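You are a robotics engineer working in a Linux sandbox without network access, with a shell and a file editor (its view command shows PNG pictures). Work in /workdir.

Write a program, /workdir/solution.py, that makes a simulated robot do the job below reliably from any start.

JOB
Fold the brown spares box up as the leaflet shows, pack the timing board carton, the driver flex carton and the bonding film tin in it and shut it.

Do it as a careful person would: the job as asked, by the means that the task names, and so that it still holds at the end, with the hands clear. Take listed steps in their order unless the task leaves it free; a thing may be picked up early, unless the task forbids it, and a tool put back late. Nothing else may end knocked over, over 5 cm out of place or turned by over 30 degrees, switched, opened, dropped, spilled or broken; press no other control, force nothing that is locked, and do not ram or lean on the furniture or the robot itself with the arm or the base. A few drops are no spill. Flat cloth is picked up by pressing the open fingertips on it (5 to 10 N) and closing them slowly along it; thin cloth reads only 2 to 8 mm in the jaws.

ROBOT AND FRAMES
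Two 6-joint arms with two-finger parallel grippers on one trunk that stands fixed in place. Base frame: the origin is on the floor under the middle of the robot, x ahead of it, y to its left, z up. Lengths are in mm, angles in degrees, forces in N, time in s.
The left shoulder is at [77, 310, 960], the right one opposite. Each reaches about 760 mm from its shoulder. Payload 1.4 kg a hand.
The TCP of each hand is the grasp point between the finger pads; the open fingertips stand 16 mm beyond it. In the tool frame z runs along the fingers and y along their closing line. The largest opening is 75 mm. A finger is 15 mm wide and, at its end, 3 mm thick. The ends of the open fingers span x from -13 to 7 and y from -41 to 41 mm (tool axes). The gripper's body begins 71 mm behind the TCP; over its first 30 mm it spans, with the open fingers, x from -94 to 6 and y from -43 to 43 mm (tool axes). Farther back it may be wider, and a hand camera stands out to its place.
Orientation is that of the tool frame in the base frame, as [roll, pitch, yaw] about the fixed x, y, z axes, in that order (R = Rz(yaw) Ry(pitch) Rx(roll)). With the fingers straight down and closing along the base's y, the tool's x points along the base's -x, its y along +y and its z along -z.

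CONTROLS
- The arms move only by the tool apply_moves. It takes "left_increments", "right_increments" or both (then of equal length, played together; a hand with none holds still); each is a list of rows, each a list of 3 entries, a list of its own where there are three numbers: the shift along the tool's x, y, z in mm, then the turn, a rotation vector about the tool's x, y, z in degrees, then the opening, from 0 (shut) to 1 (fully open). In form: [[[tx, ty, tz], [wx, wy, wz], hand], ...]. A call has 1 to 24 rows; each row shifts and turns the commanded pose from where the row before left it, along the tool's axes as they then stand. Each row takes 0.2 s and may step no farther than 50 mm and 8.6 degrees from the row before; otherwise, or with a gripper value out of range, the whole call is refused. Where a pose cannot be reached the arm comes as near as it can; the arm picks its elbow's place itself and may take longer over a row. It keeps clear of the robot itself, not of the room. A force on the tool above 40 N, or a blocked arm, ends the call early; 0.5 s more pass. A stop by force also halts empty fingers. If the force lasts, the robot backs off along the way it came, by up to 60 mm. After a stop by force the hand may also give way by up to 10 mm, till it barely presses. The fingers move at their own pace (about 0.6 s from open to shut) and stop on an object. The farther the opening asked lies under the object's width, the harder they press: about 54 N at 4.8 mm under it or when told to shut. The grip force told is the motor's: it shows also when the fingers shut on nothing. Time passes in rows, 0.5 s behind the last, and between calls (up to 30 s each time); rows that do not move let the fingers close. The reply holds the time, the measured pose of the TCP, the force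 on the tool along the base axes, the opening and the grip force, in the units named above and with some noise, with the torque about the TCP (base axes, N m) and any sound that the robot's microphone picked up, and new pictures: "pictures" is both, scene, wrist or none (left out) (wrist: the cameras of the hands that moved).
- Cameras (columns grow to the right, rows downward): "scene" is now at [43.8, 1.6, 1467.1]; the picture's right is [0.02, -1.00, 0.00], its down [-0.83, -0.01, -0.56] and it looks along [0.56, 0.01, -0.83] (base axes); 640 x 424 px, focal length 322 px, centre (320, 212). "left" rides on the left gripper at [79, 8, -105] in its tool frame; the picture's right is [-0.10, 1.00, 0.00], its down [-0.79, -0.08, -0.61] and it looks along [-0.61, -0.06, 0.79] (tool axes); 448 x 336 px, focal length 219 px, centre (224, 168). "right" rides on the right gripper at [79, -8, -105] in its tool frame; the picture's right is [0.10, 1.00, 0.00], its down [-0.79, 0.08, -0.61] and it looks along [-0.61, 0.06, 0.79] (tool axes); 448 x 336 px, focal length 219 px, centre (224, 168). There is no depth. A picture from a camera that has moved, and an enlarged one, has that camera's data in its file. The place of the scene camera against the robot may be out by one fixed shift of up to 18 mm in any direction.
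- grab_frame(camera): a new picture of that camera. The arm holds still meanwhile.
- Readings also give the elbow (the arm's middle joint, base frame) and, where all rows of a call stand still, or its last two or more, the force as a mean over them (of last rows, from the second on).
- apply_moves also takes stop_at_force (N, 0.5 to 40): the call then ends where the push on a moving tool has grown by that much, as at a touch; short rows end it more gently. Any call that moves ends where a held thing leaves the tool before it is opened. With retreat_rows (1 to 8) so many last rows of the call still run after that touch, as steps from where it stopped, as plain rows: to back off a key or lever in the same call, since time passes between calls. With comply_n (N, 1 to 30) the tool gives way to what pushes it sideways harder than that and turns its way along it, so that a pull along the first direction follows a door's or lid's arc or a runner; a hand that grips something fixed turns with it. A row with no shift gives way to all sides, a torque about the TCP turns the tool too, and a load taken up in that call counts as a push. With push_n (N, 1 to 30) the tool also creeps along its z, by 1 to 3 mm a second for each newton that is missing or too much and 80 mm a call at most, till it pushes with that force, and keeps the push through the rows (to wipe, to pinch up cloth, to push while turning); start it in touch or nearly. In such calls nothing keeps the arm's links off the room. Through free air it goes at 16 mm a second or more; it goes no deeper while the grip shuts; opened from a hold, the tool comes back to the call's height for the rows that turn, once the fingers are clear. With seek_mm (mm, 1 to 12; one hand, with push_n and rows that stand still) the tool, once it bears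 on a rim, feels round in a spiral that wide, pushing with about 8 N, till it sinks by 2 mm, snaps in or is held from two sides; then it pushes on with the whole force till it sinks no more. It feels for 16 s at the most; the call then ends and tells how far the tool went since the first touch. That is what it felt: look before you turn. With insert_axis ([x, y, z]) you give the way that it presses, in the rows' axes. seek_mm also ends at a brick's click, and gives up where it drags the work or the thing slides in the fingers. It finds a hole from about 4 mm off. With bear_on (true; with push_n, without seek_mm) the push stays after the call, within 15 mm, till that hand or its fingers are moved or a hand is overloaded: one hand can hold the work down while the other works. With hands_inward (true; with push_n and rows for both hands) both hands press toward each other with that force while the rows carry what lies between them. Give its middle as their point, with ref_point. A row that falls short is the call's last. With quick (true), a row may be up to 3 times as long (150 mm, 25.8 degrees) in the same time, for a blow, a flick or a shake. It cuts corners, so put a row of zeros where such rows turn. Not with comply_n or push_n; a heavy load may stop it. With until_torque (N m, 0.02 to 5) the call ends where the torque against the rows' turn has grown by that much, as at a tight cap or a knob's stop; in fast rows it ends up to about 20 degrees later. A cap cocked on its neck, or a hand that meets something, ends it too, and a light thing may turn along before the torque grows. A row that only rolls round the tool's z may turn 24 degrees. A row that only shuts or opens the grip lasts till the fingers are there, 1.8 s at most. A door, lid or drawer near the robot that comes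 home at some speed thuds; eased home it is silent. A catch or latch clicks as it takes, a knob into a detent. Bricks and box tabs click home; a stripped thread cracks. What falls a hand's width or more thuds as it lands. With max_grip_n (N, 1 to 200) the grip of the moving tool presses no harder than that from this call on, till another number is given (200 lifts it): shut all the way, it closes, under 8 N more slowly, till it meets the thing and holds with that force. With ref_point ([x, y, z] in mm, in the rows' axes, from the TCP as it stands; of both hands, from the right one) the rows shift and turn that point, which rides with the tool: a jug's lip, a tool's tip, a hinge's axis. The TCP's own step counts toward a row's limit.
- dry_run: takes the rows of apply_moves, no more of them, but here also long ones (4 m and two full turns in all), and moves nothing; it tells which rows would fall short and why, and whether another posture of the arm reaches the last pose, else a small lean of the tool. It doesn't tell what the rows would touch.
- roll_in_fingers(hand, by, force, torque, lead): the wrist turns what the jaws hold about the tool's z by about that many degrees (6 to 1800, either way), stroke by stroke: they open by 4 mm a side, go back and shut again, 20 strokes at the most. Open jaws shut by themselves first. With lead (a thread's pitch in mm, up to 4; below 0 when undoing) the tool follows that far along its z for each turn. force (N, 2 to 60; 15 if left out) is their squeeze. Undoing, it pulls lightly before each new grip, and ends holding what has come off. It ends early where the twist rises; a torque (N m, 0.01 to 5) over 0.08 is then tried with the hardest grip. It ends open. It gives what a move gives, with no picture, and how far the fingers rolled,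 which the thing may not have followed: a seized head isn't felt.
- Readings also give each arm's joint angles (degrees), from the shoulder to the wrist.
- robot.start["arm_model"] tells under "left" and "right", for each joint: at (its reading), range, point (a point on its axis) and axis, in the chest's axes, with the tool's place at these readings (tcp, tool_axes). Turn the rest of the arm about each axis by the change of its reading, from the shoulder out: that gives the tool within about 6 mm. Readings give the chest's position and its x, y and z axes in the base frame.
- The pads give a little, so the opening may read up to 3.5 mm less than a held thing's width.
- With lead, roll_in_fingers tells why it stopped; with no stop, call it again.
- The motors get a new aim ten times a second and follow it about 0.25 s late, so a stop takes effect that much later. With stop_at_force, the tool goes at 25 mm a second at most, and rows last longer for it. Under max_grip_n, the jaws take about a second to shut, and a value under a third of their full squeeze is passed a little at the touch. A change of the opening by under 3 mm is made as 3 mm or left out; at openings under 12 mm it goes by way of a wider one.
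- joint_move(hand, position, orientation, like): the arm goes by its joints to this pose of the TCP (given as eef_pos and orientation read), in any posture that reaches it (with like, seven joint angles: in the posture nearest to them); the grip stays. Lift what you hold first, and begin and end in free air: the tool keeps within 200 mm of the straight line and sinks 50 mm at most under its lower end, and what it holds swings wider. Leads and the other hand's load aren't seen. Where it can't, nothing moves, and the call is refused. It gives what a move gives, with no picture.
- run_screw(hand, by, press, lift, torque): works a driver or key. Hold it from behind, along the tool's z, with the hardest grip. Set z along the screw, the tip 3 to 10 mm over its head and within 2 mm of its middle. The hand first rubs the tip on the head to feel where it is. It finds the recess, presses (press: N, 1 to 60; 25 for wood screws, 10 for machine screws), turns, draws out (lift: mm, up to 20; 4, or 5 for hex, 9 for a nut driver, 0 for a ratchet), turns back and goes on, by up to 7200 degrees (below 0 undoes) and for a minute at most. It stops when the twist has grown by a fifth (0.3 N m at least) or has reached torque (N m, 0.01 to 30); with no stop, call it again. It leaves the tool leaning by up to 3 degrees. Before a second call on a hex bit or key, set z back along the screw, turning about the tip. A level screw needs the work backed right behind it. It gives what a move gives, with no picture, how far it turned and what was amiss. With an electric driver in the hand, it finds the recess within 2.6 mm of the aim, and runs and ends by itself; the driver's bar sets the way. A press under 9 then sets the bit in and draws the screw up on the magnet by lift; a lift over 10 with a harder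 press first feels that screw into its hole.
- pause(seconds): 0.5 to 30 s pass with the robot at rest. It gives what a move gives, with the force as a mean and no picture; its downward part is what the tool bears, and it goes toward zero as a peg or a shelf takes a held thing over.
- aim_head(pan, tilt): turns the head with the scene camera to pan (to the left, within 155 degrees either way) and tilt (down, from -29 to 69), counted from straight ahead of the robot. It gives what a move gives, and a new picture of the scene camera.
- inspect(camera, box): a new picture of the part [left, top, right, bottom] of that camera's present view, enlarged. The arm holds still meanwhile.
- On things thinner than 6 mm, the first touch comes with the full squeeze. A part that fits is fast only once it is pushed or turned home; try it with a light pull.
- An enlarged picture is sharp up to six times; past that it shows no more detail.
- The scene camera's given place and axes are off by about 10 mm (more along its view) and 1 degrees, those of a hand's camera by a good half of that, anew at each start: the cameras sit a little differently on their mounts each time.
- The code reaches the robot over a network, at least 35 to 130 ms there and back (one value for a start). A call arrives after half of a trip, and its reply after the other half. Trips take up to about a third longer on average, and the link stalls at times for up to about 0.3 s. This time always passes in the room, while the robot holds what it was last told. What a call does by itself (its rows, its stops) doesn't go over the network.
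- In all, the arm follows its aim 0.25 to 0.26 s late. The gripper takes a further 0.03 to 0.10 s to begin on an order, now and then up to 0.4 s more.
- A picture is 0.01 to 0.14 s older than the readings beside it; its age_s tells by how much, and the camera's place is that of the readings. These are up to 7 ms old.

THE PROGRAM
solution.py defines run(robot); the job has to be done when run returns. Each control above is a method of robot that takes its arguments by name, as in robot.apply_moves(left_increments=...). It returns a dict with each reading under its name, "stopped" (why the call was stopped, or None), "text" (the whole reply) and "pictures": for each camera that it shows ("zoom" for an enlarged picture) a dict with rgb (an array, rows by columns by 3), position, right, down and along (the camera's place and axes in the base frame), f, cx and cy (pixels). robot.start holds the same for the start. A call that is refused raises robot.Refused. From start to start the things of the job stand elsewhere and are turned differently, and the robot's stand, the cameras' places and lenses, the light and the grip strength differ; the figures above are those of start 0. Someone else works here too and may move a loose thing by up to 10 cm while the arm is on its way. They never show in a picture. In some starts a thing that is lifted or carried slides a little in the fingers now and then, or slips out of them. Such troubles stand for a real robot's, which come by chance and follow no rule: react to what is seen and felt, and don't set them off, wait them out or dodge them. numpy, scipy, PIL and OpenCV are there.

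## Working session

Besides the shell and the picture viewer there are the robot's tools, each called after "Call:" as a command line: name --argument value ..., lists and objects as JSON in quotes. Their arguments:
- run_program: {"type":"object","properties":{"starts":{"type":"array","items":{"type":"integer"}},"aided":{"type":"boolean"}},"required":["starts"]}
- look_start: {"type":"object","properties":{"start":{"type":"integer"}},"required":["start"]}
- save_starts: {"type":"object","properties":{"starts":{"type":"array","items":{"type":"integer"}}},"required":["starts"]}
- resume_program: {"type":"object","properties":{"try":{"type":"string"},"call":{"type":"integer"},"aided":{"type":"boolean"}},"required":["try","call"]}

Start 0 reads:
clock: 0.0
left_eef_pos: [272.4, 446.4, 980.5]
left_orientation: [179.0, -0.7, -179.6]
left_contact_force: [-0.1, -0.3, -0.3]
left_moment: [0.01, -0.02, -0.03]
left_grip_width: 75.0
left_grip_force: 0.0
left_joint angles: [-29.1, 5.1, 0.0, 99.3, 75.7, 91.2, -28.7]
left_elbow: [98.0, 321.0, 1222.9]
right_eef_pos: [251.0, -478.6, 982.3]
right_orientation: [-179.8, -0.1, 179.8]
right_contact_force: [-0.3, 0.1, 1.0]
right_moment: [-0.01, -0.01, -0.01]
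right_grip_width: 75.0
right_grip_force: 0.1
right_joint angles: [-37.1, 5.0, 0.0, 98.9, 76.1, 90.2, -37.0]
right_elbow: [93.9, -326.1, 1223.1]
chest position: [0.0, -0.2, 960.0]
chest axes: [[1.0, 0.0, 0.0], [0.0, 1.0, 0.0], [0.0, 0.0, 1.0]]
head pan, tilt: [1.0, 55.8]
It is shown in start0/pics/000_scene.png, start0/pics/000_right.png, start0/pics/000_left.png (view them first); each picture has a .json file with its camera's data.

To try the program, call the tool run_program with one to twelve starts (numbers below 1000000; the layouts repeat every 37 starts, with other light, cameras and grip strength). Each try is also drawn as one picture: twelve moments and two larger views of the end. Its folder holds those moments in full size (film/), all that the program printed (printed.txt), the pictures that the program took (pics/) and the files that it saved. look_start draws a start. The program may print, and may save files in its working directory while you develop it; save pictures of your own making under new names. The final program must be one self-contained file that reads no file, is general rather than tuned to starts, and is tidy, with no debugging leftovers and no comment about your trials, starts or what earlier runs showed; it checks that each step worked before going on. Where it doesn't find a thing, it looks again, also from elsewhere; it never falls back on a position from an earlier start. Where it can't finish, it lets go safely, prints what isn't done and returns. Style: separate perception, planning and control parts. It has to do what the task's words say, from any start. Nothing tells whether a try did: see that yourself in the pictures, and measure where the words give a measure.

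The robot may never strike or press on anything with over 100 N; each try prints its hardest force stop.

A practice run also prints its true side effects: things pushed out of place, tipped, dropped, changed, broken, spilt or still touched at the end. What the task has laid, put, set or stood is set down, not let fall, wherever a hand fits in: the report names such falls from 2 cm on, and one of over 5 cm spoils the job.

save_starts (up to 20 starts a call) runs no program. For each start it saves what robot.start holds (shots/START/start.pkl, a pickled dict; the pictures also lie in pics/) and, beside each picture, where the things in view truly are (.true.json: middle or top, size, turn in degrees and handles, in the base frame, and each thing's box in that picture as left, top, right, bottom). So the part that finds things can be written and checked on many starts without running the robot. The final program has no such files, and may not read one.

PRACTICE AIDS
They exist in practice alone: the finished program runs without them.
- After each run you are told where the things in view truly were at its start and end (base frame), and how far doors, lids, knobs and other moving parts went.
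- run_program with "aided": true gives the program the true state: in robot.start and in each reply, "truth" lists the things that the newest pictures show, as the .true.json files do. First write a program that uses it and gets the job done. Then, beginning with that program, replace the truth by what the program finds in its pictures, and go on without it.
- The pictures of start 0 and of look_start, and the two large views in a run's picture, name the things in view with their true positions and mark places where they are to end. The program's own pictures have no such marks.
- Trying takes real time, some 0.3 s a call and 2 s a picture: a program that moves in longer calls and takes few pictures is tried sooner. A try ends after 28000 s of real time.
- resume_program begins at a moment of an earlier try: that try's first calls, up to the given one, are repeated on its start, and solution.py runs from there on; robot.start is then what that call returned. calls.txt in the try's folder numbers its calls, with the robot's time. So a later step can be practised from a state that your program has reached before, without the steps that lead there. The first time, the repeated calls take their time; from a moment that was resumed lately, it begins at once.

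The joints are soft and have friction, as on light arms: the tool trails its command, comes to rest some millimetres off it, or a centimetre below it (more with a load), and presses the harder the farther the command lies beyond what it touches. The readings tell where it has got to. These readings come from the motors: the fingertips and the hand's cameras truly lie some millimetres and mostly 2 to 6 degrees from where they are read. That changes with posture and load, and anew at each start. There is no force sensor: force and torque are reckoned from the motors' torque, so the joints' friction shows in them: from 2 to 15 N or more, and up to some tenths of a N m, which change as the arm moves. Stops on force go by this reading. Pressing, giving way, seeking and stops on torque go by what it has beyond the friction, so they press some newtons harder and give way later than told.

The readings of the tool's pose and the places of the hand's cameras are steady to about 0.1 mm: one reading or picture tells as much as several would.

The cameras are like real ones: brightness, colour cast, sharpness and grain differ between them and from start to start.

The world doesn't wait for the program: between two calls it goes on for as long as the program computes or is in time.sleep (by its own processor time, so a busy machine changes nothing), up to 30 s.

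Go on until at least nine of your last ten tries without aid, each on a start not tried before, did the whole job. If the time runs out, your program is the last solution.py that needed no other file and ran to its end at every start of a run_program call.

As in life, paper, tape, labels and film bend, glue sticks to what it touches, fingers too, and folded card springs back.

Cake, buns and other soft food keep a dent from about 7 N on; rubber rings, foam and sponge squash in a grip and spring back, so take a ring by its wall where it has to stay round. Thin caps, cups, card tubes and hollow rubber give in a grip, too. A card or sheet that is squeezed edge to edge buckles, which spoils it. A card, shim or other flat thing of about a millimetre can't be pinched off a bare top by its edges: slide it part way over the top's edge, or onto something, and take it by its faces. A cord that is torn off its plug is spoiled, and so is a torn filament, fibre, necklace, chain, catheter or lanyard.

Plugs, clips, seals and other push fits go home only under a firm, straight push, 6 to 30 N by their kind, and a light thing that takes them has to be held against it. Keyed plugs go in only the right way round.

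```bash
cd /workdir && ls -laR . | head -50 && cat start0/pics/*.json
```

```text
.:
total 16
drwxr-xr-x  4 agent agent 4096 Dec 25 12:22 .
drwxr-xr-x 22 root  root  4096 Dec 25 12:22 ..
drwxr-xr-x  2 agent agent 4096 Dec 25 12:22 pics
drwxr-xr-x  3 agent agent 4096 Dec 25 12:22 start0

./pics:
total 8
drwxr-xr-x 2 agent agent 4096 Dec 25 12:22 .
drwxr-xr-x 4 agent agent 4096 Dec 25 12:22 ..

./start0:
total 12
drwxr-xr-x 3 agent agent 4096 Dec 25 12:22 .
drwxr-xr-x 4 agent agent 4096 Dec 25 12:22 ..
drwxr-xr-x 2 agent agent 4096 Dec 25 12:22 pics

./start0/pics:
total 784
drwxr-xr-x 2 agent agent   4096 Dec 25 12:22 .
drwxr-xr-x 3 agent agent   4096 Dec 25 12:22 ..
-rw-r--r-- 1 agent agent    197 Jan  1  1970 000_left.json
-rw-r--r-- 1 agent agent 225545 Jan  1  1970 000_left.png
-rw-r--r-- 1 agent agent    196 Jan  1  1970 000_right.json
-rw-r--r-- 1 agent agent 161288 Jan  1  1970 000_right.png
-rw-r--r-- 1 agent agent    191 Jan  1  1970 000_scene.json
-rw-r--r-- 1 agent agent 388964 Jan  1  1970 000_scene.png
{"position": [194.2, 451.5, 1086.5], "right": [0.0903, 0.9958, 0.0176], "down": [0.7943, -0.0826, 0.6017], "along": [0.6006, -0.0404, -0.7985], "f": 219.3, "cx": 224.0, "cy": 168.0, "age_s": 0.033}{"position": [172.1, -486.0, 1087.1], "right": [-0.0954, 0.9954, -0.0028], "down": [0.7884, 0.0774, 0.6103], "along": [0.6076, 0.056, -0.7922], "f": 219.3, "cx": 224.0, "cy": 168.0, "age_s": 0.03}{"position": [43.8, 1.6, 1467.1], "right": [0.0178, -0.9998, 0.0], "down": [-0.8273, -0.0147, -0.5615], "along": [0.5614, 0.01, -0.8275], "f": 322.5, "cx": 320.0, "cy": 212.0, "age_s": 0.039}
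```

View /workdir/start0/pics/000_scene.png

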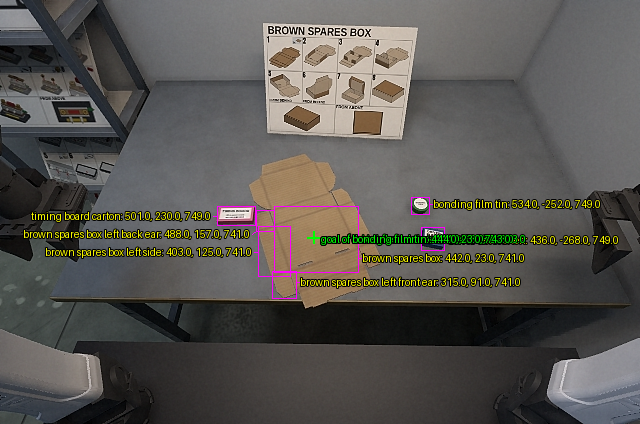

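View /workdir/start0/pics/000_right.png

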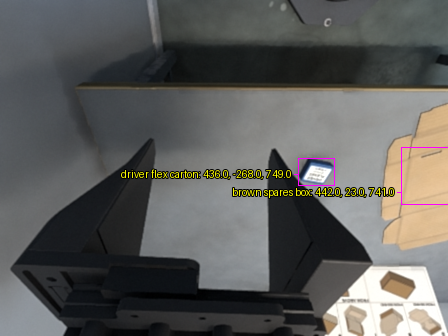

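View /workdir/start0/pics/000_left.png

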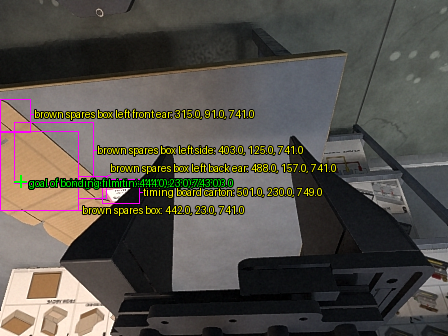

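Call:
save_starts --starts '[0,1,2,3,4,5,6,7,8,9,10,11,12,13,14,15,16,17,18,19]'

```text
shots/0: start.pkl, pics/000_scene.true.json, pics/000_right.true.json, pics/000_left.true.json
shots/1: start.pkl, pics/000_scene.true.json, pics/000_right.true.json, pics/000_left.true.json
shots/2: start.pkl, pics/000_scene.true.json, pics/000_right.true.json, pics/000_left.true.json
shots/3: start.pkl, pics/000_scene.true.json, pics/000_right.true.json, pics/000_left.true.json
shots/4: start.pkl, pics/000_scene.true.json, pics/000_right.true.json, pics/000_left.true.json
shots/5: start.pkl, pics/000_scene.true.json, pics/000_right.true.json, pics/000_left.true.json
shots/6: start.pkl, pics/000_scene.true.json, pics/000_right.true.json, pics/000_left.true.json
shots/7: start.pkl, pics/000_scene.true.json, pics/000_right.true.json, pics/000_left.true.json
shots/8: start.pkl, pics/000_scene.true.json, pics/000_right.true.json, pics/000_left.true.json
shots/9: start.pkl, pics/000_scene.true.json, pics/000_right.true.json, pics/000_left.true.json
shots/10: start.pkl, pics/000_scene.true.json, pics/000_right.true.json, pics/000_left.true.json
shots/11: start.pkl, pics/000_scene.true.json, pics/000_right.true.json, pics/000_left.true.json
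shots/12: start.pkl, pics/000_scene.true.json, pics/000_right.true.json, pics/000_left.true.json
shots/13: start.pkl, pics/000_scene.true.json, pics/000_right.true.json, pics/000_left.true.json
shots/14: start.pkl, pics/000_scene.true.json, pics/000_right.true.json, pics/000_left.true.json
shots/15: start.pkl, pics/000_scene.true.json, pics/000_right.true.json, pics/000_left.true.json
shots/16: start.pkl, pics/000_scene.true.json, pics/000_right.true.json, pics/000_left.true.json
shots/17: start.pkl, pics/000_scene.true.json, pics/000_right.true.json, pics/000_left.true.json
shots/18: start.pkl, pics/000_scene.true.json, pics/000_right.true.json, pics/000_left.true.json
shots/19: start.pkl, pics/000_scene.true.json, pics/000_right.true.json, pics/000_left.true.json
```

```bash
cd /workdir && cat > solution.py <<'EOF'
import numpy as np
from PIL import Image
def run(robot):
    s = robot.start
    for k,v in s.items():
        if k not in ('pictures',):
            print(k, ':', v)
    for i,b in enumerate([[255,15,425,145],[260,30,340,85],[335,30,415,85],[260,65,340,118],[335,65,415,118],[260,95,340,148],[335,95,415,148],[230,140,390,320],[200,190,280,240],[390,185,470,260]]):
        r = robot.inspect(camera='scene', box=b)
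        print(r['text'])
        print(r['pictures'].keys(), r['pictures']['zoom']['rgb'].shape, {k:v for k,v in r['pictures']['zoom'].items() if k!='rgb'})
EOF
nproc; free -g; python3 -c "import cv2, scipy, numpy; print(cv2.__version__, scipy.__version__, numpy.__version__)"; pip list 2>/dev/null
```

```text
2
               total        used        free      shared  buff/cache   available
Mem:               3           0           3           0           0           3
Swap:              0           0           0
4.12.0 1.16.1 2.3.5
```

Call:
run_program --starts '[0]' --aided true

```text
start 0: the program ran to its end; ended at 1 s after 10 calls; force stops 0; side effects: none; picture: runs/002_start0/film.png
truly, at the start (base frame, mm): brown spares box middle [442.0, 23.0, 741.0], turned -69.0 degrees; timing board carton middle [501.0, 230.0, 749.0], turned -88.0 degrees; brown spares box inside top [444.0, 23.0, 743.0], turned -69.0 degrees; driver flex carton middle [436.0, -268.0, 749.0], turned -103.0 degrees; bonding film tin middle [534.0, -252.0, 749.0], turned -90.0 degrees; brown spares box left side middle [403.0, 125.0, 741.0], turned to 0.0 degrees (shut 90.0, open 0.0); brown spares box left front ear middle [315.0, 91.0, 741.0], turned to -0.0 degrees (shut 90.0, open 0.0); brown spares box left back ear middle [488.0, 157.0, 741.0], turned to 0.0 degrees (shut 90.0, open 0.0)
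truly, at the end (base frame, mm): brown spares box middle [442.0, 23.0, 741.0], turned -69.0 degrees; timing board carton middle [501.0, 230.0, 749.0], turned -88.0 degrees; brown spares box inside top [444.0, 23.0, 743.0], turned -69.0 degrees; driver flex carton middle [436.0, -268.0, 749.0], turned -103.0 degrees; bonding film tin middle [534.0, -252.0, 749.0], turned -90.0 degrees; brown spares box left side middle [403.0, 125.0, 741.0], turned to 0.0 degrees (shut 90.0, open 0.0); brown spares box left front ear middle [315.0, 91.0, 741.0], turned to -0.0 degrees (shut 90.0, open 0.0); brown spares box left back ear middle [488.0, 157.0, 741.0], turned to 0.0 degrees (shut 90.0, open 0.0)
truly, parts that move: brown spares box left side turns from 90 (shut) to 0 (open) degrees: 0 at the start, 0 to 0 on the way, 0 at the end; brown spares box left front ear turns from 90 (shut) to 0 (open) degrees: -0 at the start, -0 to -0 on the way, -0 at the end; brown spares box left back ear turns from 90 (shut) to 0 (open) degrees: 0 at the start, 0 to 0 on the way, 0 at the end
x and cy of its own
dict_keys(['zoom']) (424, 640, 3) {'position': array([  43.8,    1.6, 1467.1]), 'right': array([ 0.0178, -0.9998,  0.    ]), 'down': array([-0.8273, -0.0147, -0.5615]), 'along': array([ 0.5614,  0.01  , -0.8275]), 'f': 2486.0, 'cx': -104.0, 'cy': 1403.1, 'age_s': 0.025}
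8.00 times; it has an f, cx and cy of its own
dict_keys(['zoom']) (424, 640, 3) {'position': array([  43.8,    1.6, 1467.1]), 'right': array([ 0.0178, -0.9998,  0.    ]), 'down': array([-0.8273, -0.0147, -0.5615]), 'along': array([ 0.5614,  0.01  , -0.8275]), 'f': 2579.8, 'cx': 480.0, 'cy': 1176.0, 'age_s': 0.028}
8.00 times; it has an f, cx and cy of its own
dict_keys(['zoom']) (424, 640, 3) {'position': array([  43.8,    1.6, 1467.1]), 'right': array([ 0.0178, -0.9998,  0.    ]), 'down': array([-0.8273, -0.0147, -0.5615]), 'along': array([ 0.5614,  0.01  , -0.8275]), 'f': 2579.8, 'cx': -120.0, 'cy': 1176.0, 'age_s': 0.041}
8.00 times; it has an f, cx and cy of its own
dict_keys(['zoom']) (424, 640, 3) {'position': array([  43.8,    1.6, 1467.1]), 'right': array([ 0.0178, -0.9998,  0.    ]), 'down': array([-0.8273, -0.0147, -0.5615]), 'along': array([ 0.5614,  0.01  , -0.8275]), 'f': 2579.8, 'cx': 480.0, 'cy': 936.0, 'age_s': 0.021}
8.00 times; it has an f, cx and cy of its own
dict_keys(['zoom']) (424, 640, 3) {'position': array([  43.8,    1.6, 1467.1]), 'right': array([ 0.0178, -0.9998,  0.    ]), 'down': array([-0.8273, -0.0147, -0.5615]), 'along': array([ 0.5614,  0.01  , -0.8275]), 'f': 2579.8, 'cx': -120.0, 'cy': 936.0, 'age_s': 0.024}
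2.36 times; it has an f, cx and cy of its own
dict_keys(['zoom']) (424, 640, 3) {'position': array([  43.8,    1.6, 1467.1]), 'right': array([ 0.0178, -0.9998,  0.    ]), 'down': array([-0.8273, -0.0147, -0.5615]), 'along': array([ 0.5614,  0.01  , -0.8275]), 'f': 759.6, 'cx': 343.6, 'cy': 169.6, 'age_s': 0.038}
8.00 times; it has an f, cx and cy of its own
dict_keys(['zoom']) (424, 640, 3) {'position': array([  43.8,    1.6, 1467.1]), 'right': array([ 0.0178, -0.9998,  0.    ]), 'down': array([-0.8273, -0.0147, -0.5615]), 'along': array([ 0.5614,  0.01  , -0.8275]), 'f': 2579.8, 'cx': 960.0, 'cy': 188.0, 'age_s': 0.041}
5.65 times; it has an f, cx and cy of its own
dict_keys(['zoom']) (424, 640, 3) {'position': array([  43.8,    1.6, 1467.1]), 'right': array([ 0.0178, -0.9998,  0.    ]), 'down': array([-0.8273, -0.0147, -0.5615]), 'along': array([ 0.5614,  0.01  , -0.8275]), 'f': 1823.1, 'cx': -301.9, 'cy': 152.6, 'age_s': 0.021}
```

```bash
cd /workdir && ls -R runs | head -60; head -c 9000 runs/002_start0/printed.txt; cat shots/0/pics/000_scene.true.json
```

```text
runs:
002_start0

runs/002_start0:
calls.txt
film
film.png
pics
printed.txt
solution.py

runs/002_start0/film:
00_0s.png
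01_0s.png
02_0s.png
03_0s.png
04_0s.png
05_0s.png
06_1s.png
07_1s.png
08_1s.png
09_1s.png
10_1s.png
11_1s.png

runs/002_start0/pics:
000_left.json
000_left.png
000_right.json
000_right.png
000_scene.json
000_scene.png
001_zoom.json
001_zoom.png
002_zoom.json
002_zoom.png
003_zoom.json
003_zoom.png
004_zoom.json
004_zoom.png
005_zoom.json
005_zoom.png
006_zoom.json
006_zoom.png
007_zoom.json
007_zoom.png
008_zoom.json
008_zoom.png
009_zoom.json
009_zoom.png
010_zoom.json
010_zoom.png
stopped : None
text : clock: 0.0
left_eef_pos: [272.4, 446.4, 980.5]
left_orientation: [179.0, -0.7, -179.6]
left_contact_force: [-0.1, -0.3, -0.3]
left_moment: [0.01, -0.02, -0.03]
left_grip_width: 75.0
left_grip_force: 0.0
left_joint angles: [-29.1, 5.1, 0.0, 99.3, 75.7, 91.2, -28.7]
left_elbow: [98.0, 321.0, 1222.9]
right_eef_pos: [251.0, -478.6, 982.3]
right_orientation: [-179.8, -0.1, 179.8]
right_contact_force: [-0.3, 0.1, 1.0]
right_moment: [-0.01, -0.01, -0.01]
right_grip_width: 75.0
right_grip_force: 0.1
right_joint angles: [-37.1, 5.0, 0.0, 98.9, 76.1, 90.2, -37.0]
right_elbow: [93.9, -326.1, 1223.1]
chest position: [0.0, -0.2, 960.0]
chest axes: [[1.0, 0.0, 0.0], [0.0, 1.0, 0.0], [0.0, 0.0, 1.0]]
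head pan, tilt: [1.0, 55.8]
clock : 0.0
left_eef_pos : [272.4, 446.4, 980.5]
left_orientation : [179.0, -0.7, -179.6]
left_contact_force : [-0.1, -0.3, -0.3]
left_moment : [0.01, -0.02, -0.03]
left_grip_width : 75.0
left_grip_force : 0.0
left_joint angles : [-29.1, 5.1, 0.0, 99.3, 75.7, 91.2, -28.7]
left_elbow : [98.0, 321.0, 1222.9]
right_eef_pos : [251.0, -478.6, 982.3]
right_orientation : [-179.8, -0.1, 179.8]
right_contact_force : [-0.3, 0.1, 1.0]
right_moment : [-0.01, -0.01, -0.01]
right_grip_width : 75.0
right_grip_force : 0.1
right_joint angles : [-37.1, 5.0, 0.0, 98.9, 76.1, 90.2, -37.0]
right_elbow : [93.9, -326.1, 1223.1]
chest position : [0.0, -0.2, 960.0]
chest axes : [[1.0, 0.0, 0.0], [0.0, 1.0, 0.0], [0.0, 0.0, 1.0]]
head pan, tilt : [1.0, 55.8]
truth : [{'name': 'brown spares box', 'centre': [442.0, 23.0, 741.0], 'size': [173.0, 138.0, 3.0], 'yaw': -69.0, 'tilt': 0, 'foot_top_z': [740.0, 743.0]}, {'name': 'timing board carton', 'centre': [501.0, 230.0, 749.0], 'size': [92.0, 46.0, 18.0], 'yaw': -88.0, 'tilt': 0, 'foot_top_z': [740.0, 758.0]}, {'name': 'brown spares box inside', 'top': [444.0, 23.0, 743.0], 'size': [146.0, 101.0], 'yaw': -69.0}, {'name': 'driver flex carton', 'centre': [436.0, -268.0, 749.0], 'size': [50.0, 46.0, 18.0], 'yaw': -103.0, 'tilt': 0, 'foot_top_z': [740.0, 758.0]}, {'name': 'bonding film tin', 'centre': [534.0, -252.0, 749.0], 'size': [46.0, 46.0, 18.0], 'yaw': -90.0, 'tilt': 0, 'foot_top_z': [740.0, 758.0]}, {'name': 'brown spares box left side', 'centre': [403.0, 125.0, 741.0], 'moves': 'turns', 'axis': [0.93, 0.36, 0.0], 'pivot': [411.0, 103.0, 741.0], 'now': 0.0, 'shut_open': [90.0, 0.0]}, {'name': 'brown spares box left front ear', 'centre': [315.0, 91.0, 741.0], 'handles': [[298.0, 74.0, 741.0]], 'moves': 'turns', 'axis':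 [-0.36, 0.93, 0.0], 'pivot': [342.0, 102.0, 741.0], 'now': -0.0, 'shut_open': [90.0, 0.0]}, {'name': 'brown spares box left back ear', 'centre': [488.0, 157.0, 741.0], 'handles': [[510.0, 155.0, 741.0]], 'moves': 'turns', 'axis': [0.36, -0.93, 0.0], 'pivot': [464.0, 149.0, 741.0], 'now': 0.0, 'shut_open': [90.0, 0.0]}]
arm_model : {'left': {'at': [-29.06, 5.09, 0.0, 99.26, 75.73, 91.23, -28.69], 'range': [[-148.0, 173.0], [-88.0, 118.0], [0.0, 0.0], [2.0, 175.0], [-88.0, 88.0], [2.0, 178.0], [-118.0, 118.0]], 'point': [[60.0, 300.0, -40.9], [77.5, 309.7, 0.0], [77.5, 309.7, 0.0], [97.9, 321.1, 263.0], [318.4, 443.6, 260.4], [352.8, 462.7, 186.3], [317.9, 444.2, 151.1]], 'axis': [[0.0, 0.0, -1.0], [-0.4858, 0.8741, 0.0], [0.0, 0.0, 0.0], [-0.4858, 0.8741, 0.0], [-0.4858, 0.8741, 0.0], [0.8741, 0.4858, -0.0014], [0.0116, -0.0181, 0.9998]], 'slides': [False, False, False, False, False, False, False], 'tcp': [272.4, 446.3, 20.6], 'tool_axes': [[-0.9999, -0.0067, 0.0115], [-0.0065, 0.9998, 0.0182], [-0.0116, 0.0181, -0.9998]]}, 'right': {'at': [-37.13, 4.99, 0.0, 98.9, 76.12, 90.23, -36.96], 'range': [[-148.0, 173.0], [-88.0, 118.0], [0.0, 0.0], [2.0, 175.0], [-88.0, 88.0], [2.0, 178.0], [-118.0, 118.0]], 'point': [[60.0, -300.0, -40.9], [76.0, -312.1, 0.0], [76.0, -312.1, 0.0], [94.3, -325.9, 263.0], [295.4, -478.2, 262.4], [326.8, -502.0, 188.4], [295.2, -478.3, 153.1]], 'axis': [[0.0, 0.0, 1.0], [0.6036, 0.7973, 0.0], [0.0, 0.0, 0.0], [0.6036, 0.7973, 0.0], [0.6036, 0.7973, 0.0], [-0.7973, 0.6036, 0.0002], [-0.0026, -0.0031, -1.0]], 'slides': [False, False, False, False, False, False, False], 'tcp': [250.9, -478.6, 22.3], 'tool_axes': [[-1.0, 0.0029, 0.0025], [0.0029, 1.0, -0.0031], [-0.0026, -0.0031, -1.0]]}}
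3.26 times; it has an f, cx and cy of its own
dict_keys(['zoom']) (424, 640, 3) {'position': array([  43.8,    1.6, 1467.1]), 'right': array([ 0.0178, -0.9998,  0.    ]), 'down': array([-0.8273, -0.0147, -0.5615]), 'along': array([ 0.5614,  0.01  , -0.8275]), 'f': 1051.8, 'cx': 254.8, 'cy': 642.5, 'age_s': 0.042}
7.71 times; it has an f, cx and cy of its own
dict_keys(['zoom']) (424, 640, 3) {'position': array([  43.8,    1.6, 1467.1]), 'right': array([ 0.0178, -0.9998,  0.    ]), 'down': array([-0.8273, -0.0147, -0.5615]), 'along': array([ 0.5614,  0.01  , -0.8275]), 'f': 2486.0, 'cx': 474.2, 'cy': 1403.1, 'age_s': 0.045}
7.71 times; it has an f, cx and cy of its own
dict_keys(['zoom']) (424, 640, 3) {'position': array([  43.8,    1.6, 1467.1]), 'right': array([ 0.0178, -0.9998,  0.    ]), 'down': array([-0.8273, -0.0147, -0.5615]), 'along': array([ 0.5614,  0.01  , -0.8275]), 'f': 2486.0, 'cx': -104.0, 'cy': 1403.1, 'age_s': 0.025}
8.00 times; it has an f, cx and cy of its own
dict_keys(['zoom']) (424, 640, 3) {'position': array([  43.8,    1.6, 1467.1]), 'right': array([ 0.0178, -0.9998,  0.    ]), 'down': array([-0.8273, -0.0147, -0.5615]), 'along': array([ 0.5614,  0.01  , -0.8275]), 'f': 2579.8, 'cx': 480.0, 'cy': 1176.0, 'age_s': 0.028}
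8.00 times; it has an f, cx and cy of its own
dict_keys(['zoom']) (424, 640, 3) {'position': array([  43.8,    1.6, 1467.1]), 'right': array([ 0.0178, -0.9998,  0.    ]), 'down': array([-0.8273, -0.0147, -0.5615]), 'along': array([ 0.5614,  0.01  , -0.8275]), 'f': 2579.8, 'cx': -120.0, 'cy': 1176.0, 'age_s': 0.041}
8.00 times; it has an f, cx and cy of its own
dict_keys(['zoom']) (424, 640, 3) {'position': array([  43.8,    1.6, 1467.1]), 'right': array([ 0.0178, -0.9998,  0.    ]), 'down': array([-0.8273, -0.0147, -0.5615]), 'along': array([ 0.5614,  0.01  , -0.8275]), 'f': 2579.8, 'cx': 480.0, 'cy': 936.0, 'age_s': 0.021}
8.00 times; it has an f, cx and cy of its own
dict_keys(['zoom']) (424, 640, 3) {'position': array([  43.8,    1.6, 1467.1]), 'right': array([ 0.0178, -0.9998,  0.    ]), 'down': array([-0.8273, -0.0147, -0.5615]), 'along': array([ 0.5614,  0.01  , -0.8275]), 'f': 2579.8, 'cx': -120.0, 'cy': 936.0, 'age_s': 0.024}
2.36 times; it has an f, cx and cy of its own
dict_keys(['zoom']) (424, 640, 3) {'position': array([  43.8,    1.6, 1467.1]), 'right': array([ 0.0178, -0.9998,  0.    ]), 'down': array([-0.8273, -0.0147, -0.5615]), 'along': array([ 0.5614,  0.01  , -0.8275]), 'f': 759.6, 'cx': 343.6, 'cy': 169.6, 'age_s': 0.038}
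8.00 times; it has an f, cx and cy of its own
dict_keys(['zoom']) (424, 640, 3) {'position': array([  43.8,    1.6, 1467.1]), 'right': array([ 0.0178, -0.9998,  0.    ]), 'down': array([-0.8273, -0.0147, -0.5615]), 'along': array([ 0.5614,  0.01  , -0.8275]), 'f': 2579.8, 'cx': 960.0, 'cy': 188.0, 'age_s': 0.041}
5.65 times; it has an f, cx and cy of its own
dict_keys(['zoom']) (424, 640, 3) {'position': array([  43.8,    1.6, 1467.1]), 'right': array([ 0.0178, -0.9998,  0.    ]), 'down': array([-0.8273, -0.0147, -0.5615]), 'along': array([ 0.5614,  0.01  , -0.8275]), 'f': 1823.1, 'cx': -301.9, 'cy': 152.6, 'age_s': 0.021}
{"time_s": 0.0, "things": [{"name": "brown spares box", "centre": [442.0, 23.0, 741.0], "size": [173.0, 138.0, 3.0], "yaw": -69.0, "tilt": 0, "foot_top_z": [740.0, 743.0], "box": [274, 206, 358, 272]}, {"name": "timing board carton", "centre": [501.0, 230.0, 749.0], "size": [92.0, 46.0, 18.0], "yaw": -88.0, "tilt": 0, "foot_top_z": [740.0, 758.0], "box": [217, 206, 255, 225]}, {"name": "brown spares box inside", "top": [444.0, 23.0, 743.0], "size": [146.0, 101.0], "yaw": -69.0}, {"name": "driver flex carton", "centre": [436.0, -268.0, 749.0], "size": [50.0, 46.0, 18.0], "yaw": -103.0, "tilt": 0, "foot_top_z": [740.0, 758.0], "box": [421, 227, 444, 250]}, {"name": "bonding film tin", "centre": [534.0, -252.0, 749.0], "size": [46.0, 46.0, 18.0], "yaw": -90.0, "tilt": 0, "foot_top_z": [740.0, 758.0], "box": [411, 197, 429, 214]}, {"name": "brown spares box left side", "centre": [403.0, 125.0, 741.0], "moves": "turns", "axis": [0.93, 0.36, 0.0], "pivot": [411.0, 103.0, 741.0], "now": 0.0, "shut_open": [90.0, 0.0], "box": [258, 226, 290, 276]}, {"name": "brown spares box left front ear", "centre": [315.0, 91.0, 741.0], "handles": [[298.0, 74.0, 741.0]], "moves":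 "turns", "axis": [-0.36, 0.93, 0.0], "pivot": [342.0, 102.0, 741.0], "now": -0.0, "shut_open": [90.0, 0.0], "box": [272, 271, 296, 298]}, {"name": "brown spares box left back ear", "centre": [488.0, 157.0, 741.0], "handles": [[510.0, 155.0, 741.0]], "moves": "turns", "axis": [0.36, -0.93, 0.0], "pivot": [464.0, 149.0, 741.0], "now": 0.0, "shut_open": [90.0, 0.0], "box": [256, 210, 274, 231]}]}
```

```bash
cd /workdir && mkdir -p tmp && cat > mont.py <<'EOF'
import sys
from PIL import Image
def mont(files, out, cols=2, scale=1.0):
    ims=[Image.open(f).convert('RGB') for f in files]
    w=max(i.width for i in ims); h=max(i.height for i in ims)
    w=int(w*scale);h=int(h*scale)
    rows=(len(ims)+cols-1)//cols
    M=Image.new('RGB',(w*cols,h*rows))
    for k,i in enumerate(ims):
        M.paste(i.resize((int(i.width*scale),int(i.height*scale)),Image.LANCZOS),((k%cols)*w,(k//cols)*h))
    M.save(out)
if __name__=='__main__':
    mont(sys.argv[4:], sys.argv[1], int(sys.argv[2]), float(sys.argv[3]))
EOF
P=runs/002_start0/pics; python3 mont.py tmp/a.png 2 1.2 $P/00[2-7]_zoom.png;  python3 mont.py tmp/b.png 2 1.2 $P/001_zoom.png $P/008_zoom.png $P/009_zoom.png $P/010_zoom.png
```

```text
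(no output)
```

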